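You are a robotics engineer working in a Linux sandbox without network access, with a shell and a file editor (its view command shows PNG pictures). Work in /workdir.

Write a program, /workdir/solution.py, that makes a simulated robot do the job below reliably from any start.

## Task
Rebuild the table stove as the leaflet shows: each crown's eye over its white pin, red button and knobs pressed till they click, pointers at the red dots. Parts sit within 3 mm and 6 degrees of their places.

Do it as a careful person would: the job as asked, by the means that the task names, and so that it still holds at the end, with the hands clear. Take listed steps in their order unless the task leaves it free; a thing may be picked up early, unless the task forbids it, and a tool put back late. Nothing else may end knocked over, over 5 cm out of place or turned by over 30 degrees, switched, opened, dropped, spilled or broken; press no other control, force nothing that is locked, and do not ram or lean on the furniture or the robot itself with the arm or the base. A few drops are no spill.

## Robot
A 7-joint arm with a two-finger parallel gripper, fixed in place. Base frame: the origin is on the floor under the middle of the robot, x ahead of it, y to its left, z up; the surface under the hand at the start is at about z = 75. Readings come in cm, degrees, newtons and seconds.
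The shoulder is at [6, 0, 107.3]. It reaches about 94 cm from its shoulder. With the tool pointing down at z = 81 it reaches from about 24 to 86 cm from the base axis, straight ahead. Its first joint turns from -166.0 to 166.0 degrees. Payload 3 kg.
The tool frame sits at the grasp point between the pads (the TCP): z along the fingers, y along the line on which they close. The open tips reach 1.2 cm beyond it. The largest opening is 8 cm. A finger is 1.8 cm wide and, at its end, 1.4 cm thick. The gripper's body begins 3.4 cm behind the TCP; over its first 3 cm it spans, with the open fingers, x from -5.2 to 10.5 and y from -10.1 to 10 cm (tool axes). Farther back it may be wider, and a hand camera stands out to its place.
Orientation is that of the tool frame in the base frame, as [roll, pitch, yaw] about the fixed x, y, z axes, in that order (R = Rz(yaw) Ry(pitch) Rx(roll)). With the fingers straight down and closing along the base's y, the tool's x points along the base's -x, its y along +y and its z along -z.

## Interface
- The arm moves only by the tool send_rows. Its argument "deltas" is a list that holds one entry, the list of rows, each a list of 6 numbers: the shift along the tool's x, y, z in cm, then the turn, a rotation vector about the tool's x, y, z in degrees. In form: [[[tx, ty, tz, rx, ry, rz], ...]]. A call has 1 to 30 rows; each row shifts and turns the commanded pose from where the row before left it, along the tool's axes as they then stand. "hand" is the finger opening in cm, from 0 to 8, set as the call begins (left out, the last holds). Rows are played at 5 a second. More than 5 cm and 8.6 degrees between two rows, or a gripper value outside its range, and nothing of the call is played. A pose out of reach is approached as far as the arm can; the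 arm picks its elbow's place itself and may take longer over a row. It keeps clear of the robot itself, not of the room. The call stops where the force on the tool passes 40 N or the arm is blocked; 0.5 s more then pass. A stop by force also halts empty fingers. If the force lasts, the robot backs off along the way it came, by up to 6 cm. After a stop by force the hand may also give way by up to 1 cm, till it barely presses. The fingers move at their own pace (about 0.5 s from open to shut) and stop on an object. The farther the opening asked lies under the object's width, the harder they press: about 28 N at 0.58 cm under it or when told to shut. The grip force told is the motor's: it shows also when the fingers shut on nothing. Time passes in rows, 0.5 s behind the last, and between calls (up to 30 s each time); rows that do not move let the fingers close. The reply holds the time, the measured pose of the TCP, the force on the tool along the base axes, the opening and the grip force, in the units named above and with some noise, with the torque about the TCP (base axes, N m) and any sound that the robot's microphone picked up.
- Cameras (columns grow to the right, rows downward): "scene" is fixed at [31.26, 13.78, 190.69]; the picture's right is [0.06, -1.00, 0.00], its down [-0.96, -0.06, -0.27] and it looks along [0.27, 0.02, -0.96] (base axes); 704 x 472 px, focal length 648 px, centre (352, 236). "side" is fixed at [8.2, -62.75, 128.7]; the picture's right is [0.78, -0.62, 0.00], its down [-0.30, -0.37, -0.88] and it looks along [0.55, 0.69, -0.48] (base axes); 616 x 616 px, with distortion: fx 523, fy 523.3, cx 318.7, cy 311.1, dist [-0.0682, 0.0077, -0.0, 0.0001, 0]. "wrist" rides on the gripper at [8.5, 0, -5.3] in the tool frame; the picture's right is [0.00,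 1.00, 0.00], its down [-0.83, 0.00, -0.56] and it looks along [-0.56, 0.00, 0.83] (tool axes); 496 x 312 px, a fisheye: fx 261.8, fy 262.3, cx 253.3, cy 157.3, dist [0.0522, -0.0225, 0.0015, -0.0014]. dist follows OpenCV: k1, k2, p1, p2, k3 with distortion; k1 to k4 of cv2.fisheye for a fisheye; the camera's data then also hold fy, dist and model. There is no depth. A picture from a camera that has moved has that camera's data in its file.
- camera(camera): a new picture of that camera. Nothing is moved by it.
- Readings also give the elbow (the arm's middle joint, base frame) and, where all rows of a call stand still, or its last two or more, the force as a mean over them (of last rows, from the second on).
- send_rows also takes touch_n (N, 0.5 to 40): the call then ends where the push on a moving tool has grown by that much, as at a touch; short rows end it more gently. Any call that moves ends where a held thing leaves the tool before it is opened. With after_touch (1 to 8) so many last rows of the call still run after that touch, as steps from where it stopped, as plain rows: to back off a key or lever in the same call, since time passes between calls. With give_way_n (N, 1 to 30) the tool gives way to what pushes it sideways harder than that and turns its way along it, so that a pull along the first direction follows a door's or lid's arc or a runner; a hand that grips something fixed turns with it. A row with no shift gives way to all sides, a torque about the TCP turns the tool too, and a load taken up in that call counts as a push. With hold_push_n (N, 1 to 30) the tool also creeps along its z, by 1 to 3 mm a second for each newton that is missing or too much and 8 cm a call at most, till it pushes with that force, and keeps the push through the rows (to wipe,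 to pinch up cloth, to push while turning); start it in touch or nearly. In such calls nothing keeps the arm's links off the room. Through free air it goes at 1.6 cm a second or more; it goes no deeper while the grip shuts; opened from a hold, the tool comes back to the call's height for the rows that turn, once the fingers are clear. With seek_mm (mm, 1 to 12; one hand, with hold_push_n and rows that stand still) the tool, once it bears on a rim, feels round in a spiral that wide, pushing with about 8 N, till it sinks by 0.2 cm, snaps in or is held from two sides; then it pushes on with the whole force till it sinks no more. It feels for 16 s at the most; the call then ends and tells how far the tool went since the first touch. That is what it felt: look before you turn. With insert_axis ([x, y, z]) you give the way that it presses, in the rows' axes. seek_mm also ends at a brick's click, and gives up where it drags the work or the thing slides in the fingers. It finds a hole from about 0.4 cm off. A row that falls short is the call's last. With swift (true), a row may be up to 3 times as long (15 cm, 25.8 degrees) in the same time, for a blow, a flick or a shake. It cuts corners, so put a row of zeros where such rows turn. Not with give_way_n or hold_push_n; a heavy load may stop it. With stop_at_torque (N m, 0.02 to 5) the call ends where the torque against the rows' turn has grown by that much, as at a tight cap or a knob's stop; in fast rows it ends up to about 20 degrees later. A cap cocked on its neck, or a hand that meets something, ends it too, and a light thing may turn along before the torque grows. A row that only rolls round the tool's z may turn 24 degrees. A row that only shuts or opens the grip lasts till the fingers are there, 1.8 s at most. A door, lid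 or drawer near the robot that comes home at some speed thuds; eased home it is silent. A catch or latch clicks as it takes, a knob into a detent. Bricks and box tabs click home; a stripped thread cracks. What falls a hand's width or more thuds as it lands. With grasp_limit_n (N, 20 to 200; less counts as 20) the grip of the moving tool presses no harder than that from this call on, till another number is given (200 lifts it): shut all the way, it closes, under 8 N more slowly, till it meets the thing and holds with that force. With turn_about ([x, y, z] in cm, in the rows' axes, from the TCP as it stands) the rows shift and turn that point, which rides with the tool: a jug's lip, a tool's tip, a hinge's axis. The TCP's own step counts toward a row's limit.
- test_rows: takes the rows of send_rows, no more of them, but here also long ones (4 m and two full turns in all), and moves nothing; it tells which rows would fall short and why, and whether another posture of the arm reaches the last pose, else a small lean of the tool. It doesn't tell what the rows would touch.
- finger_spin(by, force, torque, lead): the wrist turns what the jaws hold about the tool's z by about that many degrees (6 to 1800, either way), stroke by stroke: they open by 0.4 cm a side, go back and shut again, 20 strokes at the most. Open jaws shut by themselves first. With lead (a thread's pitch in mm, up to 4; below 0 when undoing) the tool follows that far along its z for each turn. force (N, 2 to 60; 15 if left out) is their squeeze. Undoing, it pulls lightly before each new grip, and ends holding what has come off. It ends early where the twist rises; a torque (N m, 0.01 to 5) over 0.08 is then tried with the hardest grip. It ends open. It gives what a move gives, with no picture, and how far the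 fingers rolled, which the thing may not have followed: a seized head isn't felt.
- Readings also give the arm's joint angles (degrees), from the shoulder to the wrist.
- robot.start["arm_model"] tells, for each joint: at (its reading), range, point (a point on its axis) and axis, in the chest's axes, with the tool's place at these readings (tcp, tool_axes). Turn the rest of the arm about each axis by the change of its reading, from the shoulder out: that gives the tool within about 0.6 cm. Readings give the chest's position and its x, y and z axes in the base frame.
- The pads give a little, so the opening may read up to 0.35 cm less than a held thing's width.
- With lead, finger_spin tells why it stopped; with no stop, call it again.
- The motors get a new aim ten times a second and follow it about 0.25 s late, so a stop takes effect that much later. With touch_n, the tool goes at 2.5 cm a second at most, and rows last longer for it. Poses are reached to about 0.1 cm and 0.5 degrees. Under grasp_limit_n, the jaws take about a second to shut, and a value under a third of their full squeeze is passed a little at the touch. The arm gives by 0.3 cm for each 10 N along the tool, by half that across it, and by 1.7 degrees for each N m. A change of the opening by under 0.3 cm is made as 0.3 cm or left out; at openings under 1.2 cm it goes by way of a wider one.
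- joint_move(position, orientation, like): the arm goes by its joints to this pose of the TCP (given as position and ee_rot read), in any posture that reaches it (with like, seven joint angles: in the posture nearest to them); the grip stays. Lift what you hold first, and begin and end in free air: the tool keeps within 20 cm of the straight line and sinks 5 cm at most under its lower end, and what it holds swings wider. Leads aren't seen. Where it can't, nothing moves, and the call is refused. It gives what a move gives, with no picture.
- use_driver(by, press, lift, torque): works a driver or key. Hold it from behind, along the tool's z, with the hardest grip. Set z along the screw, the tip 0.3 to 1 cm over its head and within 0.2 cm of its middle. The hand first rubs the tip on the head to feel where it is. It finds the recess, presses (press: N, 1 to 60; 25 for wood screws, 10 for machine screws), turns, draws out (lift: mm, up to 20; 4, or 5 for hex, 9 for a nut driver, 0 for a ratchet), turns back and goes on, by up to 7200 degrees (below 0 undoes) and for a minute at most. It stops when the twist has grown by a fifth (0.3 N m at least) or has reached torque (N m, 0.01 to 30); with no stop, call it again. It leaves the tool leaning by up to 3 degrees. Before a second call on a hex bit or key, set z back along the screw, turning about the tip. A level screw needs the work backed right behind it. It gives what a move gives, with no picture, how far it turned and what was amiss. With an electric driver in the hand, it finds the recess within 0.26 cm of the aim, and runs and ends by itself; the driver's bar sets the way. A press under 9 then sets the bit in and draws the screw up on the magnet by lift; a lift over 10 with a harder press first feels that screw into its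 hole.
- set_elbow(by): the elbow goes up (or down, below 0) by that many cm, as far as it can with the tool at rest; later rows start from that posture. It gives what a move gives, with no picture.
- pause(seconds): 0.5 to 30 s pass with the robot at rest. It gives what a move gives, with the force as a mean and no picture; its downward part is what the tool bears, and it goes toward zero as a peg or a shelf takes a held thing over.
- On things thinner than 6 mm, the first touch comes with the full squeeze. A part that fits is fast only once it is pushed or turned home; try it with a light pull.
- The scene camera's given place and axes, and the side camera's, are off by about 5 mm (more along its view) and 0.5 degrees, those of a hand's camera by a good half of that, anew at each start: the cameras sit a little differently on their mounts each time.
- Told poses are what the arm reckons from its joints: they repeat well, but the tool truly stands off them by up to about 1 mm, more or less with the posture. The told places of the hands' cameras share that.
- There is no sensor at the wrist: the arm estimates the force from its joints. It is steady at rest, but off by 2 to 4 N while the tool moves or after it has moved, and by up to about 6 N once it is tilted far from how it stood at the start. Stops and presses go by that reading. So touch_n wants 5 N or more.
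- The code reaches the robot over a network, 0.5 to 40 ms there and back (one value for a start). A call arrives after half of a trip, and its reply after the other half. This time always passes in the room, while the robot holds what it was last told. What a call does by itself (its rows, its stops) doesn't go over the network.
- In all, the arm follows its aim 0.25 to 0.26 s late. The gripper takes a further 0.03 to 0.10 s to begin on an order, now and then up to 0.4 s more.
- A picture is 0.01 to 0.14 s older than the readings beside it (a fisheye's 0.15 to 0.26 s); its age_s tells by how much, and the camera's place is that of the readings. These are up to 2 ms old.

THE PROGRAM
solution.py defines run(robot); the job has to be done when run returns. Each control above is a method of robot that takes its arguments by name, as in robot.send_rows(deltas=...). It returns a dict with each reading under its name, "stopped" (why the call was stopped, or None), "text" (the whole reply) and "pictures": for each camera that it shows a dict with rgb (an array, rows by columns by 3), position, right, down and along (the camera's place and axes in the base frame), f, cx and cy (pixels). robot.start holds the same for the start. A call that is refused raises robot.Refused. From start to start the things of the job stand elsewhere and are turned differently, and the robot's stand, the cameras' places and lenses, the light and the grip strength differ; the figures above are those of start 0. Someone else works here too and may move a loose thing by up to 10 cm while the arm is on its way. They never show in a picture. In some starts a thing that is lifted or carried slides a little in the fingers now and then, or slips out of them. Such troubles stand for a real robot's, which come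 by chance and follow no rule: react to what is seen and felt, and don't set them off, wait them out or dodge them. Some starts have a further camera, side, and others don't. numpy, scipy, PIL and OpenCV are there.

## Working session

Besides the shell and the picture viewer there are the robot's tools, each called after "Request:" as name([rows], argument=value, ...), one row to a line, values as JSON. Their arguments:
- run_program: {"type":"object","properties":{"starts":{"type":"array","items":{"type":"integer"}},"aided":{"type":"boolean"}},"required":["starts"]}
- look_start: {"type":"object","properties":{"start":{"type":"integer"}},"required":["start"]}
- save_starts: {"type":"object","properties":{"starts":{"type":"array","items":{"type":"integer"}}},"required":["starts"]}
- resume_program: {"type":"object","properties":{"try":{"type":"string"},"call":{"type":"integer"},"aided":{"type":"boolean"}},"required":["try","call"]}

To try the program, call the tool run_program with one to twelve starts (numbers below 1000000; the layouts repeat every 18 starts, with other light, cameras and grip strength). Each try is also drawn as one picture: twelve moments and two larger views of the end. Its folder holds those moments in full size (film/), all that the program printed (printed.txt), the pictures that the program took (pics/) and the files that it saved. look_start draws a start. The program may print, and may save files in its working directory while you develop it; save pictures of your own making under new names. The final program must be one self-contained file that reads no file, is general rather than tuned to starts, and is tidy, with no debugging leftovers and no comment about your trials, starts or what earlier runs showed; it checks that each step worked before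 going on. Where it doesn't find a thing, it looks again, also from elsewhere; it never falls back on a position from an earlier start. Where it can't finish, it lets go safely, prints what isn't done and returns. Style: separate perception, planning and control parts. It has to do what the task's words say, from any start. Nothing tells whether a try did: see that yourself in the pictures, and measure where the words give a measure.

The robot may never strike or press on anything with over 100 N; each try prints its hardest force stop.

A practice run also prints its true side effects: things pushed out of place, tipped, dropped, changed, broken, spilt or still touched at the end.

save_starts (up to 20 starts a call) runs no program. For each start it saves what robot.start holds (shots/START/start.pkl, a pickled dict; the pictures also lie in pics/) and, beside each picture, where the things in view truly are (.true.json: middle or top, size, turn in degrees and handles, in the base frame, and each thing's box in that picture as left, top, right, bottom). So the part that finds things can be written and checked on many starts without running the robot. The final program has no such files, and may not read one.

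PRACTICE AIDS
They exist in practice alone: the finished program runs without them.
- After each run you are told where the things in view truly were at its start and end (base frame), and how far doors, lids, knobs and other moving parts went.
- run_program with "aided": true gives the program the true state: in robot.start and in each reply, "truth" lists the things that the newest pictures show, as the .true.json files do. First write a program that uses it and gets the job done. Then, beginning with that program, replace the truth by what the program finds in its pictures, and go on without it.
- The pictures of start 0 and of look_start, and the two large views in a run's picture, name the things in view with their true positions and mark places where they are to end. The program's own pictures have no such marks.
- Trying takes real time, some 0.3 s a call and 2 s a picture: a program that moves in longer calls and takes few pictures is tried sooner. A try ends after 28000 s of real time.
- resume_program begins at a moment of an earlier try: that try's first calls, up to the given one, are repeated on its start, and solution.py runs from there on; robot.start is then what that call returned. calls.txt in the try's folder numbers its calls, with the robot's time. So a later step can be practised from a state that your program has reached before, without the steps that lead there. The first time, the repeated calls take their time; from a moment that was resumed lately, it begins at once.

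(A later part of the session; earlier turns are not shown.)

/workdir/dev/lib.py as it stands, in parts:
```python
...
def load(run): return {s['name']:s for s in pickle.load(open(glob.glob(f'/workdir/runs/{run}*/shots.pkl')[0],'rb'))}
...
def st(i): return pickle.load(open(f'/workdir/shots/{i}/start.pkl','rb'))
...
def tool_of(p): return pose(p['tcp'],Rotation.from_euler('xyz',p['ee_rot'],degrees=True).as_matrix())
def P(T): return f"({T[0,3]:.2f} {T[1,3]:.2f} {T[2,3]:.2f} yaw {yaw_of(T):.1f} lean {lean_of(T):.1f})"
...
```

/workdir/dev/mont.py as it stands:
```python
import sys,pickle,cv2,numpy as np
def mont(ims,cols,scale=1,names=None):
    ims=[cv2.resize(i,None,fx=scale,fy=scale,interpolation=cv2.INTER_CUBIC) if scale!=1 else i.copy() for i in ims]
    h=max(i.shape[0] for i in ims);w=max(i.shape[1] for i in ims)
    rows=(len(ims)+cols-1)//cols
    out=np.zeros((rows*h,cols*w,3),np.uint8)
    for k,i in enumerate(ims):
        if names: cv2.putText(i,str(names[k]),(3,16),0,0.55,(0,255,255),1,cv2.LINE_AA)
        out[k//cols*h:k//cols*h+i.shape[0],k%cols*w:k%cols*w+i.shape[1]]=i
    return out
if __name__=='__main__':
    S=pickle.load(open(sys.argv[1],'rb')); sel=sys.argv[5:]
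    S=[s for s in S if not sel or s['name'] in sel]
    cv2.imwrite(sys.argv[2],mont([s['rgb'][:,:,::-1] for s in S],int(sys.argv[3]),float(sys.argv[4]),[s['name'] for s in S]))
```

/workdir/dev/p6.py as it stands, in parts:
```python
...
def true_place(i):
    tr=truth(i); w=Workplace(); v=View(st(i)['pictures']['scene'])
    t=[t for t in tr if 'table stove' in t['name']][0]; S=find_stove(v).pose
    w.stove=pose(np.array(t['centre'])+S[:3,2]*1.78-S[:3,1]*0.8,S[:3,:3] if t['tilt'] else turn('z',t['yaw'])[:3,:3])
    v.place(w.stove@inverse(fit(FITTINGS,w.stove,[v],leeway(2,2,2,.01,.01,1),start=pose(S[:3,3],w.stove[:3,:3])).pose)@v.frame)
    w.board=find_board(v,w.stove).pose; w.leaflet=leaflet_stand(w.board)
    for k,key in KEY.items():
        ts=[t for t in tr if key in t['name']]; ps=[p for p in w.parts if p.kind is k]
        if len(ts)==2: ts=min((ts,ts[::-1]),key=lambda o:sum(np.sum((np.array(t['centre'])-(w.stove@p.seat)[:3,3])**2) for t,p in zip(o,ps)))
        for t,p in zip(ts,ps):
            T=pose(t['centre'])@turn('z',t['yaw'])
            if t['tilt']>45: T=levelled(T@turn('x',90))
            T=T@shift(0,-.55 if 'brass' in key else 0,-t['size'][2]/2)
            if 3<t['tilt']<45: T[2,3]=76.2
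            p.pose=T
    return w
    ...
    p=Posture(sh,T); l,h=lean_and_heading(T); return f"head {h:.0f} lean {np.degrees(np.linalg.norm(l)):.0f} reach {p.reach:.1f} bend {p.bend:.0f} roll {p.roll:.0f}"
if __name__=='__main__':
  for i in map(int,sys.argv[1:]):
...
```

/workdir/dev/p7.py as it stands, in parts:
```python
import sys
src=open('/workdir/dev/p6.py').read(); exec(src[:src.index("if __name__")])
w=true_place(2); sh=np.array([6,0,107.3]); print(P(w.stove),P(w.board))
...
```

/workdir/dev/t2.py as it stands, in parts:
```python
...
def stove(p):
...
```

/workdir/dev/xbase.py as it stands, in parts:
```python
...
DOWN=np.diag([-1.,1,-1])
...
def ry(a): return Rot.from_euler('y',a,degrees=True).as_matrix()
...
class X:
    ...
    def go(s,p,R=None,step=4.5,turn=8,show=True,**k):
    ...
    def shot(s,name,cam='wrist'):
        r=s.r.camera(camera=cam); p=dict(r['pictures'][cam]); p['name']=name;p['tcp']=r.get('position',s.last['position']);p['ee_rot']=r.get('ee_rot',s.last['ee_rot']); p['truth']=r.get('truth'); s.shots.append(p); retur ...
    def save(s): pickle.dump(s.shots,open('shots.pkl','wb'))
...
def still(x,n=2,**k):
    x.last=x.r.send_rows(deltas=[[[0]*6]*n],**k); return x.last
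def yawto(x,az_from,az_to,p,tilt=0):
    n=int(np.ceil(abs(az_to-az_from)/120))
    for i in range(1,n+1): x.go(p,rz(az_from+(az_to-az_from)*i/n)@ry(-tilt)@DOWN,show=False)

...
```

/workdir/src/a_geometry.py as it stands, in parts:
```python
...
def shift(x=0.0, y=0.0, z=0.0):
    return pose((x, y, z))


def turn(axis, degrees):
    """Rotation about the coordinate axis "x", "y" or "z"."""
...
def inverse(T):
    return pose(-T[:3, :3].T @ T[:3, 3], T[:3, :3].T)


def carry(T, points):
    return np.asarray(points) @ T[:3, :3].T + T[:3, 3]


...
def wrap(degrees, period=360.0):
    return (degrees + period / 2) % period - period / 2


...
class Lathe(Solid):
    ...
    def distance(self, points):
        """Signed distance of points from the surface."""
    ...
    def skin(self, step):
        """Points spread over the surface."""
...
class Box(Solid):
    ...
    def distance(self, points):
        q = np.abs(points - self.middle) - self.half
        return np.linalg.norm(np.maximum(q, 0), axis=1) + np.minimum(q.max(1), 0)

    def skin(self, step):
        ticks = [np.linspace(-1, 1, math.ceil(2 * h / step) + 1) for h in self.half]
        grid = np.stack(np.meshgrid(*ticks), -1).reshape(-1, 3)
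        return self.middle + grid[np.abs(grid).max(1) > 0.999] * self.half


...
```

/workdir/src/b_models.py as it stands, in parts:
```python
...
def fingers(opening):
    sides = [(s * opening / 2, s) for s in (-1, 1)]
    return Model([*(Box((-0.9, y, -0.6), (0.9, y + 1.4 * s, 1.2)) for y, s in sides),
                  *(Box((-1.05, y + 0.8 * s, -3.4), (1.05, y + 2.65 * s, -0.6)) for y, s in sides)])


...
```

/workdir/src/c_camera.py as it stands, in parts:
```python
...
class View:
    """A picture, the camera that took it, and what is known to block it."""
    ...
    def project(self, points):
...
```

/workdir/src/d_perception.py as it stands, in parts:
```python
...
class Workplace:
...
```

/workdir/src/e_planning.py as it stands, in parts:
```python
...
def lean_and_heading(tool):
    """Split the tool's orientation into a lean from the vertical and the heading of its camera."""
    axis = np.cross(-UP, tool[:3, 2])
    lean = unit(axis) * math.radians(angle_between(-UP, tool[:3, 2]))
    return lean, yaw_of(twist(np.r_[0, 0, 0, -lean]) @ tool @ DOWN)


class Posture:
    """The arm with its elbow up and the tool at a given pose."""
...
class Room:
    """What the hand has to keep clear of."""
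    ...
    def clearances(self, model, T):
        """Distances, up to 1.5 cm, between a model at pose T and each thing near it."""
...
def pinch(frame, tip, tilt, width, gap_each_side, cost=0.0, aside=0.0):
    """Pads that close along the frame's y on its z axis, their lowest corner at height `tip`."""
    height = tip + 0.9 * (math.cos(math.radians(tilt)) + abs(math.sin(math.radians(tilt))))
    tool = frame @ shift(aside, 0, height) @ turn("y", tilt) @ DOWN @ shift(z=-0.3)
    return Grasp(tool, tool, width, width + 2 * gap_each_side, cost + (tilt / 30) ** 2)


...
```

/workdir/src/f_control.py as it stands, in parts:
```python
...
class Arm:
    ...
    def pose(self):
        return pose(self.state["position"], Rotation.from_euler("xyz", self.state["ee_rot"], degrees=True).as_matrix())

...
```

View /workdir/start0/pics/000_scene.png

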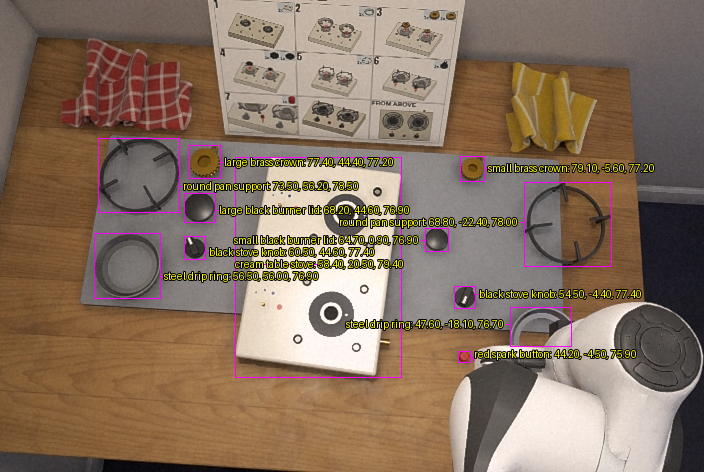

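View /workdir/start0/pics/000_side.png

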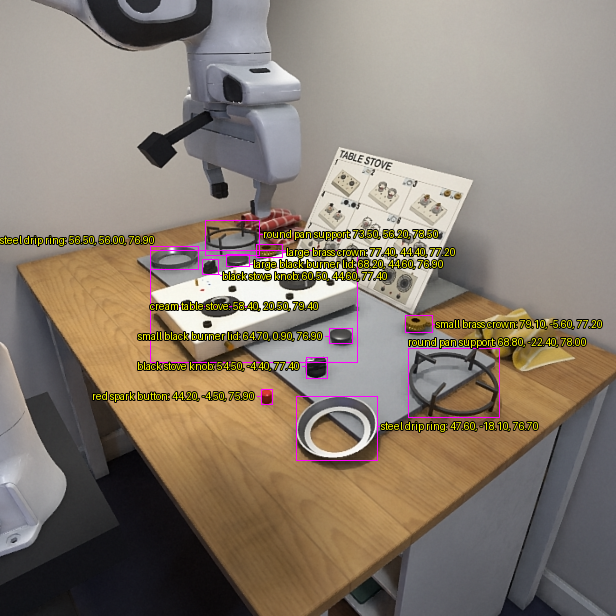

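```bash
cd /workdir; export OMP_NUM_THREADS=1 OPENBLAS_NUM_THREADS=1
cat > dev/mkplaces.py <<'E'
src=open('/workdir/dev/p6.py').read(); exec(src[:src.index("if __name__")])
out={}
for i in range(18):
    w=true_place(i); out[i]=dict(stove=w.stove,board=w.board,leaflet=w.leaflet,parts=[p.pose for p in w.parts])
    v=View(st(i)['pictures']['scene'])
    print(i,P(w.stove),P(w.board),P(w.parts[2].pose))
pickle.dump(out,open('/workdir/dev/places.pkl','wb'))
E
python dev/mkplaces.py
cat >> dev/lib.py <<'E'
def place_of(i):
    d=pickle.load(open('/workdir/dev/places.pkl','rb'))[i]; w=Workplace(); w.stove,w.board,w.leaflet=d['stove'],d['board'],d['leaflet']
    for p,T in zip(w.parts,d['parts']): p.pose=T
    return w
def desc(sh,T):
    p=Posture(sh,T); l,h=lean_and_heading(T); return f"head {h:.0f} lean {np.degrees(np.linalg.norm(l)):.0f} reach {p.reach:.1f} bend {p.bend:.0f} swiv {p.swivel:.0f} roll {p.roll:.0f}"
E
cat > dev/p8.py <<'E'
exec(open('/workdir/dev/lib.py').read())
sh=np.array([6,0,107.3])
for i in map(int,sys.argv[1:]):
    w=place_of(i); p=w.parts[2]
    for q in w.parts[:2]: q.pose=w.stove@q.seat
    room=Room(w,sh,p); print('layout',i,P(p.pose),'in stove frame',P(inverse(w.stove)@p.pose))
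    for angle in range(0,360,10):
        s=''
        for tilt in range(-48,49,6):
            g=pinch(turn('z',angle),0.6,tilt,5.6,0.5); T=p.pose@g.take; po=Posture(sh,T)
            if po.reach>70.7: s+='r'
            elif po.cost==math.inf: s+='p'
            else:
                c=room.clearances(PALM,T); f=min(room.clearances(fingers(6.6),T))
                s+= 'S' if c[1]<0.25 else 'L' if c[4]<0.25 else 'P' if min(c)<0.25 else 'f' if f<0.1 else '.'
        print(f'{angle:4d} {"eye" if abs(wrap(angle,180))<45 else "   "} {s}')
E
python dev/p8.py 0 2
```

```text
0 (58.39 21.31 81.18 yaw 175.6 lean 2.2) (65.55 20.83 76.18 yaw -89.9 lean 0.0) (76.90 44.63 76.15 yaw -115.0 lean 0.0)
1 (61.89 21.00 81.78 yaw -90.0 lean 0.0) (65.82 20.89 76.19 yaw -89.9 lean 0.0) (76.90 44.63 76.15 yaw -115.0 lean 0.0)
2 (66.91 16.00 81.78 yaw -90.0 lean 0.0) (70.72 15.98 76.18 yaw -90.0 lean 0.0) (81.90 39.63 76.15 yaw -115.0 lean 0.0)
3 (43.03 51.53 81.78 yaw -45.0 lean 0.0) (45.78 54.28 76.18 yaw -45.0 lean 0.0) (36.98 78.81 76.15 yaw -70.0 lean 0.0)
4 (63.44 20.10 81.18 yaw 0.0 lean 2.1) (70.58 16.11 76.19 yaw -90.2 lean 0.0) (81.90 39.63 76.15 yaw -115.0 lean 0.0)
5 (61.92 21.00 81.79 yaw -90.0 lean 0.0) (65.70 21.09 76.18 yaw -90.0 lean 0.0) (76.90 44.63 76.15 yaw -115.0 lean 0.0)
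6 (58.31 10.81 81.78 yaw 92.0 lean 0.0) (65.57 11.13 76.20 yaw -89.7 lean 0.0) (76.90 34.63 76.15 yaw -115.0 lean 0.0)
7 (54.68 9.83 81.22 yaw -92.5 lean 3.9) (65.77 11.09 76.19 yaw -90.0 lean 0.0) (76.90 34.63 76.15 yaw -115.0 lean 0.0)
8 (66.91 16.00 81.78 yaw -90.0 lean 0.0) (70.73 16.02 76.18 yaw -90.0 lean 0.0) (81.90 39.63 76.15 yaw -115.0 lean 0.0)
9 (61.90 21.02 81.78 yaw -90.0 lean 0.0) (65.75 20.82 76.18 yaw -90.0 lean 0.0) (76.90 44.63 76.15 yaw -115.0 lean 0.0)
10 (66.91 16.00 81.79 yaw -90.0 lean 0.0) (70.74 15.98 76.18 yaw -90.0 lean 0.0) (81.90 39.63 76.15 yaw -115.0 lean 0.0)
11 (40.99 48.15 81.28 yaw -122.4 lean 2.9) (45.79 54.21 76.20 yaw -45.3 lean 0.0) (36.98 78.81 76.15 yaw -70.0 lean 0.0)
12 (61.92 20.98 81.79 yaw -90.0 lean 0.0) (65.69 21.11 76.18 yaw -90.1 lean 0.0) (76.90 44.63 76.15 yaw -115.0 lean 0.0)
13 (61.92 21.00 81.79 yaw -90.0 lean 0.0) (65.63 20.91 76.19 yaw -90.0 lean 0.0) (76.90 44.63 76.15 yaw -115.0 lean 0.0)
14 (55.03 10.21 81.18 yaw -158.9 lean 2.9) (65.71 10.97 76.18 yaw -90.0 lean 0.0) (76.90 34.63 76.15 yaw -115.0 lean 0.0)
15 (61.92 21.00 81.79 yaw -90.0 lean 0.0) (65.67 20.94 76.19 yaw -89.9 lean 0.0) (76.90 44.63 76.15 yaw -115.0 lean 0.0)
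16 (56.04 14.94 81.18 yaw -14.8 lean 1.9) (65.55 16.07 76.19 yaw -89.7 lean 0.0) (76.90 39.63 76.15 yaw -115.0 lean 0.0)
17 (61.91 20.98 81.78 yaw -90.0 lean 0.0) (65.75 21.05 76.19 yaw -90.0 lean 0.0) (76.90 44.63 76.15 yaw -115.0 lean 0.0)
layout 0 (76.90 44.63 76.15 yaw -115.0 lean 0.0) in stove frame (-16.47 -24.68 -5.61 yaw 69.4 lean 2.2)
   0 eye rrrrrrrrrrrrppp..
  10 eye rrrrrrrrrrrrpp.LL
  20 eye rrrrrrrrrrrrrrLLL
  30 eye rrrrrrrrrrrrrrrrr
  40 eye rrrrrrrrrrrrrrrrr
  50     rrrrrrrrrrrrrrrrr
  60     rrrrrrrrrrrrrrrrr
  70     rrrrrrrrrrrrrrrrr
  80     rrrrrrrrrrrrrrrrr
  90     Prrrrrrrrrrrrrrrr
 100     PPPPrrrrrrrrrrrrr
 110     PPPPfrrrrrrrrrrrr
 120     PPPPffrrrrrrrrrrr
 130     rPPPffrrrrrrrrrrr
 140 eye rrpfffrrrrrrrrrrr
 150 eye rrpfffrrrrrrrrrrr
 160 eye rrp...rrrrrrrrrrr
 170 eye SSSSS.rrrrrrrrrrr
 180 eye SSSSSrrrrrrrrrrrr
 190 eye SSSSSrrrrrrrrrrrr
 200 eye SSSrrrrrrrrrrrrrr
 210 eye rrrrrrrrrrrrrrrrr
 220 eye rrrrrrrrrrrrrrrrr
 230     rrrrrrrrrrrrrrrrr
 240     rrrrrrrrrrrrrrrrr
 250     rrrrrrrrrrrrrrrrr
 260     rrrrrrrrrrrrrrrrr
 270     rrrrrrrrrrrrrrrrP
 280     rrrrrrrrrrrrrPPPP
 290     rrrrrrrrrrrrffffP
 300     rrrrrrrrrrrfffPPP
 310     rrrrrrrrrrrffPPPr
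 320 eye rrrrrrrrrrrfffprr
 330 eye rrrrrrrrrrrfffprr
 340 eye rrrrrrrrrrr.ppprr
 350 eye rrrrrrrrrrrpppppp
layout 2 (81.90 39.63 76.15 yaw -115.0 lean 0.0) in stove frame (-23.63 14.99 -5.63 yaw -25.0 lean 0.0)
   0 eye rrrrrrrrrrrrrrpSS
  10 eye rrrrrrrrrrrrrrrrr
  20 eye rrrrrrrrrrrrrrrrr
  30 eye rrrrrrrrrrrrrrrrr
  40 eye rrrrrrrrrrrrrrrrr
  50     rrrrrrrrrrrrrrrrr
  60     rrrrrrrrrrrrrrrrr
  70     rrrrrrrrrrrrrrrrr
  80     rrrrrrrrrrrrrrrrr
  90     rrrrrrrrrrrrrrrrr
 100     SSrrrrrrrrrrrrrrr
 110     SSSSrrrrrrrrrrrrr
 120     rSSSrrrrrrrrrrrrr
 130     rrSSSrrrrrrrrrrrr
 140 eye rppSSrrrrrrrrrrrr
 150 eye rrpSSrrrrrrrrrrrr
 160 eye rSSSrrrrrrrrrrrrr
 170 eye SSSSrrrrrrrrrrrrr
 180 eye SSSrrrrrrrrrrrrrr
 190 eye rrrrrrrrrrrrrrrrr
 200 eye rrrrrrrrrrrrrrrrr
 210 eye rrrrrrrrrrrrrrrrr
 220 eye rrrrrrrrrrrrrrrrr
 230     rrrrrrrrrrrrrrrrr
 240     rrrrrrrrrrrrrrrrr
 250     rrrrrrrrrrrrrrrrr
 260     rrrrrrrrrrrrrrrrr
 270     rrrrrrrrrrrrrrrrr
 280     rrrrrrrrrrrrrrrSS
 290     rrrrrrrrrrrrrSSSS
 300     rrrrrrrrrrrrrSSSr
 310     rrrrrrrrrrrrSSSrr
 320 eye rrrrrrrrrrrrSSppr
 330 eye rrrrrrrrrrrrSSprr
 340 eye rrrrrrrrrrrrrpppr
 350 eye rrrrrrrrrrrrrpppS
```

```bash
cd /workdir; export OMP_NUM_THREADS=1 OPENBLAS_NUM_THREADS=1
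cat > dev/p8.py <<'E'
exec(open('/workdir/dev/lib.py').read())
sh=np.array([6,0,107.3])
def pinch2(frame,tip,tilt,cant):
    height = tip + 0.9 * math.cos(math.radians(tilt)) + 0.5*abs(math.sin(math.radians(tilt)))
    return frame@shift(0,0,height)@turn('x',cant)@turn('y',tilt)@DOWN@shift(z=-.3)
for i in map(int,sys.argv[2:]):
    w=place_of(i); k=int(sys.argv[1]); p=w.parts[k]; W=round(2*p.kind.radius+1,1)
    for q in w.parts[:k]: q.pose=w.stove@q.seat
    room=Room(w,sh,p); print('layout',i,P(p.pose),'in stove frame',P(inverse(w.stove)@p.pose))
    for angle in range(0,360,10):
        s=''
        for cant in (-12,-8,-4,0,4,8,12):
          for tilt in range(-42,43,6):
            T=p.pose@pinch2(turn('z',angle),1.0,tilt,cant); po=Posture(sh,T)
            if po.reach>70.7: s+=' '
            elif po.cost==math.inf: s+='p'
            else:
                c=room.clearances(PALM,T); f=min(room.clearances(fingers(W),T))
                s+= 'S' if c[1]<0.25 else 'L' if c[4]<0.25 else 'P' if min(c)<0.25 else 'f' if f<0.1 else str(min(9,int(min(c)*10)))
          s+='|'
        if s.strip(' |'): print(f'{angle:4d} {"eye" if abs(wrap(angle,180))<40 else "   "} {s}')
E
python dev/p8.py 2 0 1 2 3 6
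```

```text
layout 0 (76.90 44.63 76.15 yaw -115.0 lean 0.0) in stove frame (-16.47 -24.68 -5.61 yaw 69.4 lean 2.2)
   0 eye             ppL|            ppf|           ppp9|           ppp9|          ppp99|          ppppf|         pppppp|
  10 eye               L|             LL|            pLL|           pp4L|          pp986|          ppfff|         pppfPP|
  20 eye                |               |              L|             LL|           3LLL|          p9ffL|         ppffff|
  30 eye                |               |               |               |               |           3LLL|         pffffL|
  40                    |               |               |               |               |               |          fff  |
  80                    |               |               |               |               |               |pPPPPf         |
  90                    |               |               |P              |PPP            |PPfff          |pPffff         |
 100                    |P              |PP             |PPP            |PPPf           |PPPff          |PPPfff         |
 110     PP             |PPP            |PPP            |PPPf           |PPPff          |PPPff          |PPPfff         |
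 120     PPP            |PPPP           |PPPf           |PPPff          |PPPff          |PPPff          | pPfff         |
 130     PPPP           |PPPP           |PPPPf          |PPPf6          | pPff          | pPff          | ppff          |
 140     PPPPP          | PPPP          | pPff          | pfff          | pfff          | pfff          | pSPf          |
 150 eye  pPPP          | pfff          | pfff          | pff9          | pfff          | pfff          | SPff          |
 160 eye  ppff          | pfff          | p999          | p999          |PP999          |PP899          |PPff           |
 170 eye  ppfff         | pS37          |SSS35          |SSSS4          |SSSS           |SSSS           |SSSS           |
 180 eye SSSSSf         |SSSSS          |SSSSS          |SSSS           |SSSS           |SSS            |SSS            |
 190 eye SSSSSf         |SSSSS          |SSSSS          |SSSS           |SSS            |SS             |S              |
 200 eye SSSSSf         |SSSSS          |SSSS           |SS             |S              |               |               |
 210 eye SSSSSf         |SSSS           |               |               |               |               |               |
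 220       fff          |               |               |               |               |               |               |
 260              fffffP|               |               |               |               |               |               |
 270              fffffP|          fffPP|            PPP|              P|               |               |               |
 280              ffffff|          ffffP|           fPPP|            PPP|             PP|              P|               |
 290              ffffff|          fffff|          fffff|           ffff|            PPP|            PPP|             PP|
 300              ffffp |          fffff|          fffff|          ffffP|           fPPP|           PPPP|            PPP|
 310               ffpp |          fffp |          fffp |          6ffPP|          fPPPP|           PPPP|           PPPP|
 320               fPSp |          fffp |          fffp |          fffp |          ffPp |          PPPP |          PPPPP|
 330 eye           fppp |          ffpp |          fffp |          9ffp |          fffp |          fffp |          PPPp |
 340 eye            pppp|          ppppp|          ppppp|          9ppp |          99pp |          fffp |          ffpp |
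 350 eye            pppp|           pppp|           pppp|          ppppp|          ppppp|          pppp |         fpppp |
layout 1 (76.90 44.63 76.15 yaw -115.0 lean 0.0) in stove frame (-23.63 15.01 -5.63 yaw -25.0 lean 0.0)
   0 eye             ppS|            ppS|           pppS|           pppS|          pppSS|          ppppS|         pppppp|
  10 eye               S|             SS|            pSS|           ppSS|          ppSSS|          ppSSS|         pppSSS|
  20 eye                |               |              S|             SS|           SSSS|          pSSSS|         ppSSSS|
  30 eye                |               |               |               |               |           SSSS|         pSSSSS|
  40                    |               |               |               |               |               |          SSS  |
  80                    |               |               |               |               |               |pSSSSS         |
  90                    |               |               |S              |SSS            |SSSSS          |pSSSSS         |
 100                    |S              |SS             |SSS            |SSSS           |SSSSS          |SSSSSS         |
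 110     SS             |SSS            |SSS            |SSSS           |SSSSS          |SSSSS          |SSSSSS         |
 120     SSS            |SSSS           |SSSS           |SSSSP          |SSSSS          |SSSSS          | pSSSS         |
 130     SPPP           |SSPP           |SSPPf          |SSSP6          | pSSf          | pSSS          | ppSS          |
 140     SSSSS          | SSSS          | pSSS          | pSSS          | pSSS          | pSSS          | pSSS          |
 150 eye  pSSS          | pSSS          | pSSS          | pSSS          | pSSS          | pSSS          | SSSS          |
 160 eye  ppSS          | pSSS          | pSSS          | pSSS          |SSSSS          |SSSSS          |SSSS           |
 170 eye  ppSSS         | pSSS          |SSSSS          |SSSSS          |SSSS           |SSSS           |SSSS           |
 180 eye SSSSSS         |SSSSS          |SSSSS          |SSSS           |SSSS           |SSS            |SSS            |
 190 eye SSSSSS         |SSSSS          |SSSSS          |SSSS           |SSS            |SS             |S              |
 200 eye SSSSSS         |SSSSS          |SSSS           |SS             |S              |               |               |
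 210 eye SSSSSf         |SSSS           |               |               |               |               |               |
 220       SSS          |               |               |               |               |               |               |
 260              SSSSSS|               |               |               |               |               |               |
 270              SSSSSS|          SSSSS|            SSS|              S|               |               |               |
 280              SSSSSS|          SSSSS|           SSSS|            SSS|             SS|              S|               |
 290              SSSSSS|          SSSSS|          SSSSS|           SSSS|            SSS|            SSS|             SS|
 300              SSSSp |          SSSSS|          SSSSS|          PSSSS|           SSSS|           SSSS|            SSS|
 310               SSpp |          PSSp |          fSSp |          6PSSS|          fPPSS|           PPSS|           PPPS|
 320               SSSp |          SSSp |          fPSp |          ffSp |          ffSp |          PPPS |          PPPSS|
 330 eye           Sppp |          SSpp |          SSSp |          SSSp |          SSSp |          SSSp |          PSSp |
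 340 eye            pppp|          ppppp|          ppppp|          Sppp |          SSpp |          SSSp |          SSpp |
 350 eye            pppp|           pppp|           pppp|          ppppp|          ppppp|          pppp |         fpppp |
layout 2 (81.90 39.63 76.15 yaw -115.0 lean 0.0) in stove frame (-23.63 14.99 -5.63 yaw -25.0 lean 0.0)
   0 eye                |               |              S|             pS|            pSS|           ppSS|           ppSS|
  10 eye                |               |               |               |              S|            SSS|           pSSS|
  20 eye                |               |               |               |               |               |             SS|
  90                    |               |               |               |               |S              |SSSS           |
 100                    |               |               |S              |SS             |SSS            |SSSS           |
 110                    |S              |SS             |SSS            |SSS            |SSSS           |SSSS           |
 120     SS             |SS             |SSS            |SSS            |SSSS           | SSS           | pSS           |
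 130     SPP            |SSP            |SSP            | SSP           | pSS           | pSS           | pSS           |
 140      SSS           | SSS           | pSS           |ppSS           |ppSS           | pSS           | SSS           |
 150 eye  pSS           |ppSS           |ppSS           | pSS           | SSS           | SS            |SSS            |
 160 eye  pSS           | pSS           | SSS           |SSSS           |SSS            |SSS            |SSS            |
 170 eye  pSS           |SSSS           |SSSS           |SSS            |SSS            |SS             |S              |
 180 eye SSSS           |SSSS           |SSS            |SS             |S              |               |               |
 190 eye SSSS           |SSS            |S              |               |               |               |               |
 200 eye SS             |               |               |               |               |               |               |
 270                SSSS|              S|               |               |               |               |               |
 280                SSSS|            SSS|             SS|              S|               |               |               |
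 290                SSSS|           SSSS|            SSS|            SSS|             SS|              S|               |
 300                SSp |           SSS |           SSSS|            SSS|            SSS|             SS|             SS|
 310                SSp |           SSp |           SSp |           PSS |            PSS|            PSS|            PPS|
 320                SSS |           SSp |           PSpp|           fSpp|           fSp |           PPS |           PPS |
 330 eye             ppp|            pp |           Spp |           SSp |           SSpp|           SSpp|           SSp |
 340 eye             ppp|            ppp|            ppp|           pppp|           ppp |           ppp |           SSp |
 350 eye               p|             pp|            ppp|            ppp|           pppp|           pppp|           ppp |
layout 3 (36.98 78.81 76.15 yaw -70.0 lean 0.0) in stove frame (-23.57 15.01 -5.63 yaw -25.0 lean 0.0)
   0 eye                |              S|             SS|            pSS|           ppSS|           ppSS|          pppSS|
  10 eye                |               |               |              S|            SSS|           pSSS|          pSSSS|
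  20 eye                |               |               |               |               |               |           SSSS|
  80                    |               |               |               |               |SSS            |SSSSS          |
  90                    |               |               |SS             |SSS            |SSSS           |SSSSS          |
 100     S              |SS             |SS             |SSS            |SSSS           |SSSSS          |SSSSS          |
 110     SS             |SSS            |SSS            |SSSS           |SSSS           |SSSSS          | pSSS          |
 120     SSS            |SSSS           |SSSS           |SSSS           | pSS           | pSSS          | pSSS          |
 130     SPPP           |SSPP           | SPP           | pSP           | pSS           | pSSS          | pSSS          |
 140      SSS           | pSS           | pSS           | pSS           | pSS           | pSS           | SSS           |
 150 eye  pSSS          | pSSS          | pSS           | pSS           |SSSS           |SSSS           |SSSS           |
 160 eye  pSSS          | pSSS          |SSSS           |SSSS           |SSSS           |SSS            |SSS            |
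 170 eye SSSSS          |SSSSS          |SSSS           |SSSS           |SSS            |SSS            |SS             |
 180 eye SSSSS          |SSSS           |SSSS           |SSS            |SS             |S              |               |
 190 eye SSSSS          |SSSS           |SSS            |S              |               |               |               |
 200 eye SSSS           |               |               |               |               |               |               |
 260               SSSSS|            SSS|               |               |               |               |               |
 270               SSSSS|           SSSS|            SSS|             SS|               |               |               |
 280               SSSSS|          SSSSS|           SSSS|            SSS|             SS|             SS|              S|
 290               SSSp |          SSSSS|           SSSS|           SSSS|            SSS|            SSS|             SS|
 300               SSSp |          SSSp |           SSp |           SSSS|           SSSS|           SSSS|            SSS|
 310               SSSp |          PSSp |           SSp |           PSp |           PPS |           PPSS|           PPPS|
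 320                Spp |           SSp |           PSp |           fSp |           fSp |           PPp |           PPS |
 330 eye            pppp|           pppp|           pppp|           Spp |           SSp |          SSSp |          PSSp |
 340 eye             ppp|            ppp|           pppp|           pppp|           pppp|          pppp |          Sppp |
 350 eye              pS|            ppS|            ppS|           pppS|           pppS|          ppppS|          ppppp|
layout 6 (76.90 34.63 76.15 yaw -115.0 lean 0.0) in stove frame (23.16 -19.42 -5.63 yaw 153.0 lean 0.0)
   0 eye          pppLLL|         pppLff|        pppp685|       ppppp993|       ppppp97S|      pppppp9fS|      pppppppPS|
  10 eye           ppLLL|         ppLLLL|        pppLLLL|       pppp553L|       pppp993S|      ppppp9fPS|     ppppppffPS|
  20 eye            LLLS|          LLLLS|         pPLLSS|       pppLLLSS|      pppp53LSS|     ppppp95PSS|     pppppffSSS|
  30 eye                |            LLS|         LLLLSS|       p5PLLSSS|      pp63SSSSS|     ppp93SSSSS|    ppppfPSSSSS|
  40                    |               |               |       62SSSSSS|     p95SSSSSSS|   pppp5SSSSSSS|  pppppSSSSSSSS|
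  50                    |               |               |      SSSS     |   pSSSSSSSSS  | ppppSSSSSSSSSS|pppppSSSSSSSSSS|
  60                    |               |               |pPPPPPSS       |pppSSSSSSSS    |pppSSSSSSSSS   |ppppSSSSSSSSS  |
  70                    |PP             |SSPPP          |pSSSSSSS       |ppSSSSSSS      |ppSSSSSSSSS    |pppSSSSSSSSS   |
  80     SSP            |SSSSP          |SSSSSS         |SSSSSSSS       |pSSSSSSSS      |ppSSSSSSSS     |ppSSSSSSSS     |
  90     SSPPP          |SSSSPP         |SSSSSP3        |SSSSSS47       |pSSSSSP6       |pSSSSSP59      |pSSSSSSSSf     |
 100     PPPPPP         |SPPPPP         |SSPPPPf        |SSSPPfff       |SSSSSfff       |SSSSSSfff      |SSSSSSfff      |
 110     PPPPPP         |SPPPPPP        |SPPPPPf        |SPPfffff       |SPPfffff       |SSpfffff       |SSppfffff      |
 120     PPPPPPP        |PPPPPPP        |PPPffff        |PPPfffff       |SPpfffff       |SPpfffff       |  ppffff       |
 130     SPPPPPP        |PPPPPPP        |PPPPfff        |PPpf6999       | Ppfffff       |  pfSfff       |  pSSPff       |
 140     SSSSSSP        |SSpSSSS        | SpSSSSf       |  pSSSSf       | SpSSSSf       | SpSSSSf       |SSpSSSS        |
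 150 eye   pSSSSf       |  pSSSSf       |  pSSSSf       | SpSSSS7       |SSpSSSS        |SSSSSSS        |SSSSSSS        |
 160 eye   ppSSSP       |SSpSSSSf       |SSpSSSSf       |SSSSSSS7       |SSSSSSS        |SSSSSSS        |SSSSSSS        |
 170 eye SSppSSSPP      |SSpSSSS4       |SSSSSSS6       |SSSSSSS5       |SSSSSSS        |SSSSSSL        |SSSSSS         |
 180 eye SSpSSSfff      |SSSSSP676      |SSSSS386       |SSSSS53L       |SSSSSLL        |SSSSLL         |SSSSLL         |
 190 eye SPffffffff     |SPf999999      |SP999998       |LP555443       |LLLLLLL        |LLLLLL         |LLLLL          |
 200 eye SSSfffffff     |SSP5999999     |SSL356779      |SSLLLLL2       |SSLLPL         |SLLLL          |SLLL           |
 210 eye SSSSSPfffff    |SSSSS39999     |SSSSS3699      |SSSLLP58       |SSLLLL         |SLL            |               |
 220     SSSSSSSSffffP  |SSSSSSS5999P   |SSSSSSS599     |SSSSSS26       |               |               |               |
 230     SSSSSSSSSSSffPP|SSSSSSSSSSS4PP |  SSSSSSSSS2   |     SSSS      |               |               |               |
 240       SSSSSSSSSSSSS|   SSSSSSSSSSSS|    SSSSSSSSSSS|       SSPPPPPP|               |               |               |
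 250        SSSSSSSSSSSS|    SSSSSSSSSSS|      SSSSSSSSS|       SSSSSSSS|          PPPSS|             PP|               |
 260          SSSSSSSSSS|     SSSSSSSSSS|      SSSSSSSSS|       SSSSSSSS|         SSSSSS|          PSSSS|            PSS|
 270          LSSSSSSSSS|      L5PSSSSSS|       6PSSSSSS|       74SSSSSS|        3PSSSSS|         PPSSSS|          PPPSS|
 280           LffSSSSSS|      LffSSSSSS|       fffSSSSS|       fffPPSSS|        fPPPPSS|         PPPPPS|         PPPPPP|
 290           LffffppSS|       fffffpSS|       fffffPPS|       ffffffPS|        fPPPPPS|        PPPPPPS|         PPPPPP|
 300            ffffpp  |       fffffpfS|       fffffpfS|       fffffffP|        ffffPPP|        PPPPPPP|        PPPPPPP|
 310            fffffp  |       fffffp  |       fffffpf |       9996fpPP|        fffPPPP|        PPPPPPP|        PPPPPPP|
 320             fffppPS|       fffffpP |       fffffpP |       fffffp  |       fffffpP |        fPPPpSS|        PPPPPSS|
 330 eye         ppppppp|        fpppppp|        ffppppp|       9999fpP |       fffffp  |       fffffp  |       ffPPPp  |
 340 eye         ppppppP|        ppppppP|        ppppppp|       9ppppppp|       f9pppppp|       ffffpppp|       PPPfpp  |
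 350 eye          ppppfP|        pppppfP|        pppppPS|       ppppppSS|       ppppppSS|       pppppppS|      PPppppppp|
```

```bash
cd /workdir; export OMP_NUM_THREADS=1 OPENBLAS_NUM_THREADS=1
cat > dev/p9.py <<'E'
exec(open('/workdir/dev/lib.py').read())
sh=np.array([6,0,107.3]); np.set_printoptions(precision=2,suppress=True,linewidth=200)
def pinch2(frame,tip,tilt,cant):
    height = tip + 0.9 * math.cos(math.radians(tilt)) + 0.5*abs(math.sin(math.radians(tilt)))
    return frame@shift(0,0,height)@turn('x',cant)@turn('y',tilt)@DOWN@shift(z=-.3)
w=place_of(1); p=w.parts[2]
for angle in (130,140,150,160):
    T=p.pose@pinch2(turn('z',angle),1.0,-24,0); print(angle,T[:3].round(2))
    for s in PALM.solids:
        pts=carry(T@s.frame,s.skin(1.0)); d=STOVE_BODY.distance(carry(inverse(w.stove),pts),5); print('  ',d.min().round(2),pts[d.argmin()])
print(carry(w.stove,[(-18,12,0),(18,12,0),(-18,-12,0)]))
E
python dev/p9.py
```

```text
130 [[-0.88 -0.26  0.39 76.78]
 [-0.24  0.97  0.11 44.6 ]
 [-0.41  0.   -0.91 78.45]]
   0.37 [74.24 38.44 81.9 ]
   0.44 [73.75 36.32 82.21]
   5.0 [78.17 42.38 89.52]
   0.59 [64.27 39.59 80.09]
   1.44 [65.12 40.44 81.58]
   4.46 [69.41 40.25 86.05]
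140 [[-0.83 -0.42  0.37 76.79]
 [-0.39  0.91  0.17 44.58]
 [-0.41  0.   -0.91 78.45]]
   1.05 [74.54 39.82 81.9 ]
   0.46 [74.03 38.52 82.21]
   5.0 [78.54 42.64 89.52]
   -1.53 [65.34 37.48 80.09]
   -0.39 [66.35 38.61 80.78]
   4.19 [69.62 39.68 85.91]
150 [[-0.75 -0.57  0.33 76.8 ]
 [-0.52  0.82  0.23 44.56]
 [-0.41  0.   -0.91 78.45]]
   1.53 [74.63 40.1  82.54]
   0.82 [74.58 38.9  82.21]
   5.0 [78.86 42.95 89.52]
   -2.55 [67.91 36.38 79.23]
   -1.0 [67.56 36.87 80.78]
   4.06 [69.92 39.16 85.83]
160 [[-0.65 -0.71  0.29 76.82]
 [-0.65  0.71  0.29 44.55]
 [-0.41  0.   -0.91 78.45]]
   1.86 [74.77 40.46 82.54]
   1.1 [74.25 39.94 82.21]
   5.0 [79.12 43.32 89.52]
   -2.74 [70.77 36.24 79.04]
   -1.0 [69.05 35.37 80.78]
   4.06 [70.3  38.7  85.83]
[[73.89 39.   81.78]
 [73.89  3.   81.78]
 [49.89 39.   81.78]]
```

```bash
cd /workdir; export OMP_NUM_THREADS=1 OPENBLAS_NUM_THREADS=1; ls runs/005_start13 runs/005_start13/pics runs/005_start13/film runs/003_start1/pics | head -150; ls v | head -100; cat dev/xbase.py
```

```text
runs/003_start1/pics:
000_scene.json
000_scene.png
000_side.json
000_side.png
000_wrist.json
000_wrist.png
002_wrist.json
002_wrist.png
005_wrist.json
005_wrist.png
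008_wrist.json
008_wrist.png
010_wrist.json
010_wrist.png
012_wrist.json
012_wrist.png
014_wrist.json
014_wrist.png
017_wrist.json
017_wrist.png
019_wrist.json
019_wrist.png
021_wrist.json
021_wrist.png
023_wrist.json
023_wrist.png
028_wrist.json
028_wrist.png
030_wrist.json
030_wrist.png
032_wrist.json
032_wrist.png
037_wrist.json
037_wrist.png
039_wrist.json
039_wrist.png
042_wrist.json
042_wrist.png
044_wrist.json
044_wrist.png

runs/005_start13:
calls.txt
film
film.png
pics
printed.txt
shots.pkl
solution.py

runs/005_start13/film:
00_0s.png
01_6s.png
02_16s.png
03_22s.png
04_30s.png
05_36s.png
06_48s.png
07_54s.png
08_62s.png
09_68s.png
10_79s.png
11_80s.png

runs/005_start13/pics:
000_scene.json
000_scene.png
000_side.json
000_side.png
000_wrist.json
000_wrist.png
006_wrist.json
006_wrist.png
010_wrist.json
010_wrist.png
011_side.json
011_side.png
016_wrist.json
016_wrist.png
021_wrist.json
021_wrist.png
024_wrist.json
024_wrist.png
025_side.json
025_side.png
030_wrist.json
030_wrist.png
035_wrist.json
035_wrist.png
039_wrist.json
039_wrist.png
040_side.json
040_side.png
045_wrist.json
045_wrist.png
050_wrist.json
050_wrist.png
053_wrist.json
053_wrist.png
054_side.json
054_side.png
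059_wrist.json
059_wrist.png
064_wrist.json
064_wrist.png
068_wrist.json
068_wrist.png
069_side.json
069_side.png
074_wrist.json
074_wrist.png
a.png
b.png
c.png
leaf.png
m0.png
m1.png
m2.png
side.png
import time, pickle, json
import numpy as np, cv2
from scipy.spatial.transform import Rotation as Rot
def Rof(r): return Rot.from_euler('xyz', r['ee_rot'], degrees=True).as_matrix()
DOWN=np.diag([-1.,1,-1])
def rz(a): return Rot.from_euler('z',a,degrees=True).as_matrix()
def ry(a): return Rot.from_euler('y',a,degrees=True).as_matrix()
def rx(a): return Rot.from_euler('x',a,degrees=True).as_matrix()
class X:
    def __init__(s,robot):
        s.r=robot; s.last=robot.start; s.p=np.array(s.last['position'],float); s.R=Rof(s.last); s.shots=[]
    def rows(s,p,R,step=4.5,turn=8):
        d=np.array(p)-s.p; w=Rot.from_matrix(s.R.T@R).as_rotvec(degrees=True)
        n=int(max(1,np.ceil(np.linalg.norm(d)/step),np.ceil(np.linalg.norm(w)/turn)))
        out=[];Rc=s.R
        for i in range(n):
            out.append([*map(float,Rc.T@d/n),*map(float,w/n)]); Rc=Rc@Rot.from_rotvec(w/n,degrees=True).as_matrix()
        return out
    def go(s,p,R=None,step=4.5,turn=8,show=True,**k):
        R=s.R if R is None else R
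        s.p=np.array(s.last['position'],float); s.R=Rof(s.last)
        rows=s.rows(p,R,step,turn)
        for i in range(0,len(rows),30):
            s.last=s.r.send_rows(deltas=[rows[i:i+30]],**k)
            if s.last['stopped']: break
        if s.last['stopped']:
            s.p=np.array(s.last['position'],float); s.R=Rof(s.last)
        else: s.p=np.array(p,float); s.R=R
        if show: print('go',np.round(p,2),'err',np.round(np.array(s.last['position'])-p,2),np.round(Rot.from_matrix(Rof(s.last)@R.T).as_rotvec(degrees=True),2),s.last['stopped'],s.last['force'],s.last['grip_width'],s.last['finger_force'],{k:v for k,v in s.last.items() if k not in STD})
        return s.last
    def shot(s,name,cam='wrist'):
        r=s.r.camera(camera=cam); p=dict(r['pictures'][cam]); p['name']=name;p['tcp']=r.get('position',s.last['position']);p['ee_rot']=r.get('ee_rot',s.last['ee_rot']); p['truth']=r.get('truth'); s.shots.append(p); return r
    def save(s): pickle.dump(s.shots,open('shots.pkl','wb'))
CAMP=np.array([8.6,0,-5.45]); CAMA=np.array([-0.564,0,0.826])
def viewpose(t,dist,az,tilt):
    """az: direction camera looks horizontally; tilt>0 makes the view flatter"""
    R=rz(az)@ry(-tilt)@DOWN
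    return np.array(t)-R@(CAMP+CAMA*dist),R
def still(x,n=2,**k):
    x.last=x.r.send_rows(deltas=[[[0]*6]*n],**k); return x.last
def yawto(x,az_from,az_to,p,tilt=0):
    n=int(np.ceil(abs(az_to-az_from)/120))
    for i in range(1,n+1): x.go(p,rz(az_from+(az_to-az_from)*i/n)@ry(-tilt)@DOWN,show=False)

STD=('stopped','text','clock','position','ee_rot','force','ft_torque','grip_width','finger_force','joint angles','elbow',"joints allow a turn about the tool's z of",'chest position','chest axes','truth','pictures','mean force')
def near(r,name,p):
    c=[t for t in r['truth'] if name in t['name']]
    if not c: return None
    t=min(c,key=lambda t:np.linalg.norm(np.array(t['centre'])-p)); return t['centre'],t['yaw'],t['tilt'],t['foot_top_z']
```

```bash
cd /workdir; export OMP_NUM_THREADS=1 OPENBLAS_NUM_THREADS=1
cat > dev/p10.py <<'E'
exec(open('/workdir/dev/lib.py').read())
def wire(im,v,model,T,o,sc,col=(0,255,0)):
    for s in model.solids:
        if isinstance(s,Box):
            for k in range(3):
                i,j=(k+1)%3,(k+2)%3
                for si,sj in itertools.product((-1,1),(-1,1)):
                    e=np.zeros((2,3)); e[:,i]=si; e[:,j]=sj; e[:,k]=(-1,1)
                    q=((v.project(carry(T@s.frame,s.middle+e*s.half))-o+.5)*sc-.5).astype(int)
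                    cv2.line(im,tuple(map(int,q[0])),tuple(map(int,q[1])),col,1,cv2.LINE_AA)
ims=[]
items=[(s,tool_of(s)) for r in ('005',) for s in load(r).values() if s['rgb'].shape[0]==616]
s=st(0); items.append((s['pictures']['side'],pose(s['position'],Rotation.from_euler('xyz',s['ee_rot'],degrees=True).as_matrix())))
for s,T in items:
    v=View(s); c=v.project(carry(T,(0,0,-6))); size=220; o=np.round(c-size/2); sc=2.5
    im=cv2.warpAffine(v.rgb[:,:,::-1].astype(np.uint8),np.float32([[1,0,-o[0]],[0,1,-o[1]]]),(size,size)); im=cv2.resize(im,None,fx=sc,fy=sc,interpolation=cv2.INTER_CUBIC)
    wire(im,v,PALM,T,o,sc); ims.append(im)
while len(ims)%3: ims.append(0*ims[0])
cv2.imwrite('/workdir/v/a.png',np.vstack([np.hstack(ims[i:i+3]) for i in range(0,len(ims),3)]))
E
python dev/p10.py
```

```text
(no output)
```

View /workdir/v/a.png

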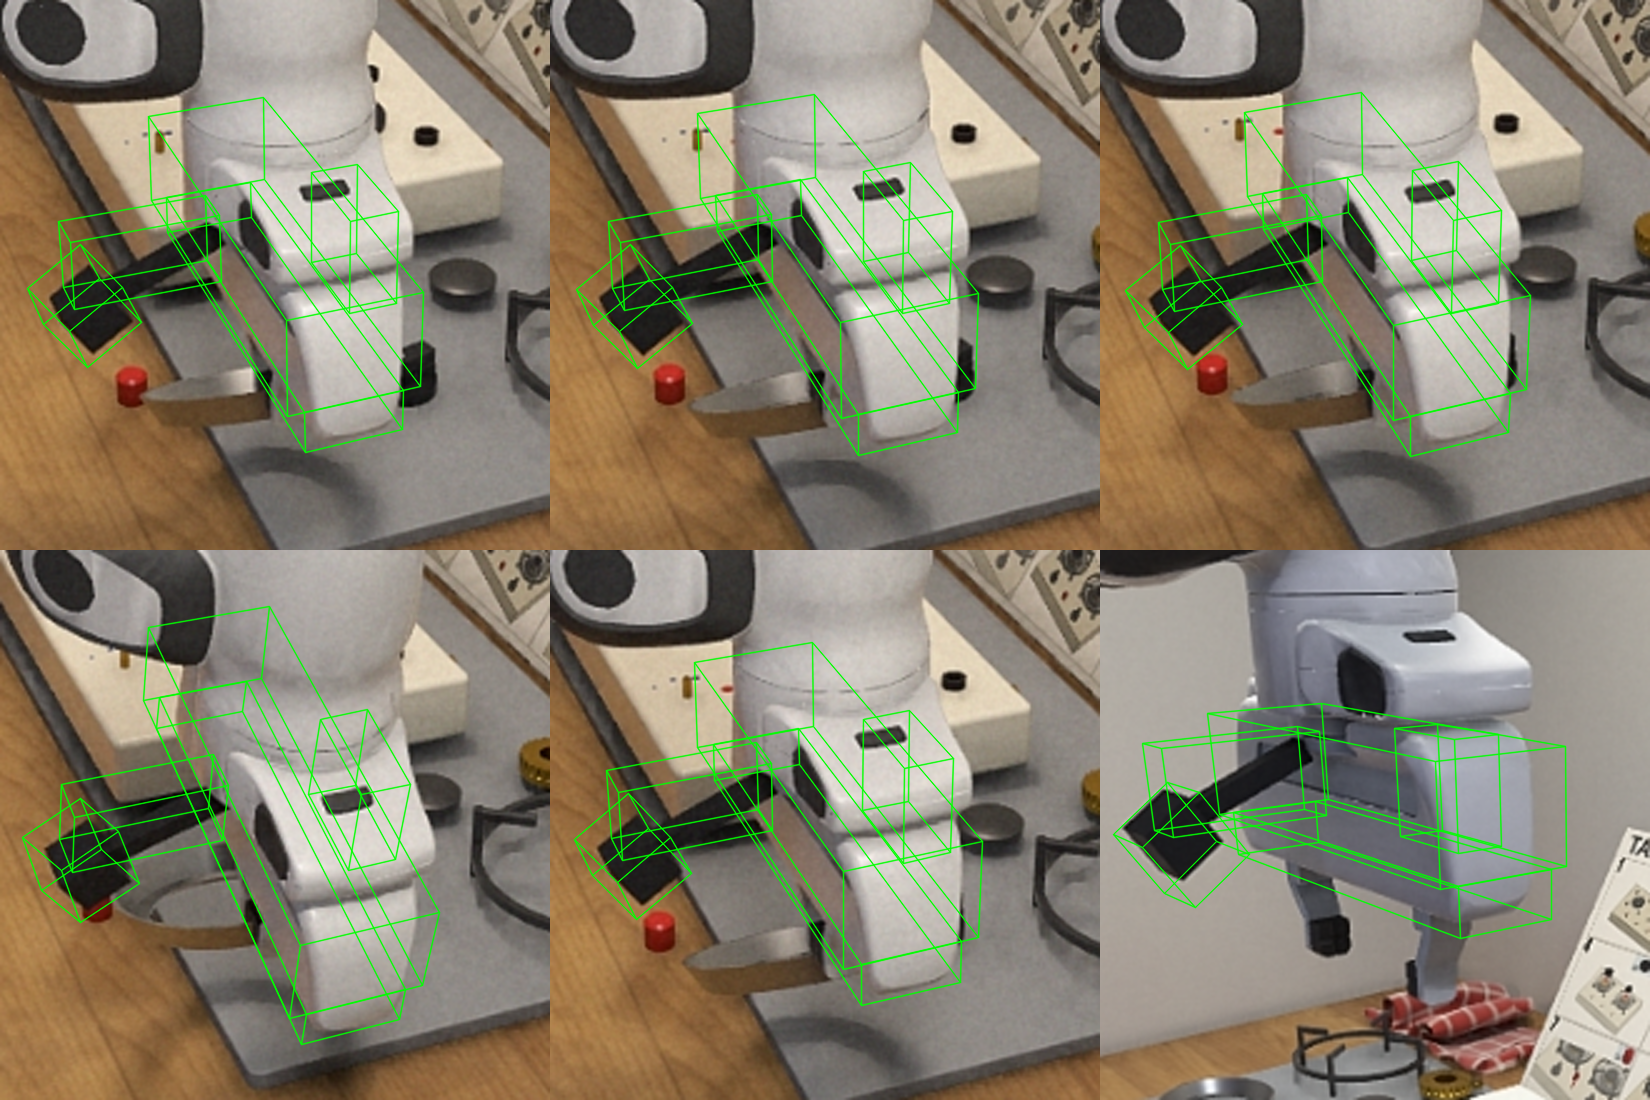

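```bash
cd /workdir; export OMP_NUM_THREADS=1 OPENBLAS_NUM_THREADS=1
cat > dev/e5.py <<'E'
def run(robot):
    x=X(robot)
    P=np.array([36,-22,108.])
    x.go(P,DOWN)
    prev=0
    for az in (-34,56,101,146):
        yawto(x,prev,az,P); prev=az; still(x,3); x.shot(f'az{az}','side')
    yawto(x,prev,180,np.array([40,21,95.])); 
    # hand's -x side faces +x when az=0; at az=180 it faces -x.  Stove front at x=49.9, top 81.78
    yawto(x,180,0,np.array([38,21,95.]))
    for tilt,z in ((0,76.6),(0,77.6),(25,77.0),(25,78.0),(45,77.5)):
      for y in (21,):
        R=ry(tilt)@DOWN
        x.go([36,y,90],R,show=False); x.go([36,y,z],R,show=False); still(x,3)
        x.go([41,y,z],R,step=1,touch_n=5,show=False)
        if not x.last['stopped']: x.go([49,y,z],R,step=0.27,touch_n=5,show=False)
        print('tilt',tilt,'z',z,'stop at',x.last['position'],x.last['force'],x.last['stopped'])
        x.shot(f't{tilt}_{z}','side')
        x.go([36,y,z],R,show=False)
    x.go([38,21,95],DOWN)
    x.save()
E
cat dev/xbase.py dev/e5.py > solution.py
```

```text
(no output)
```

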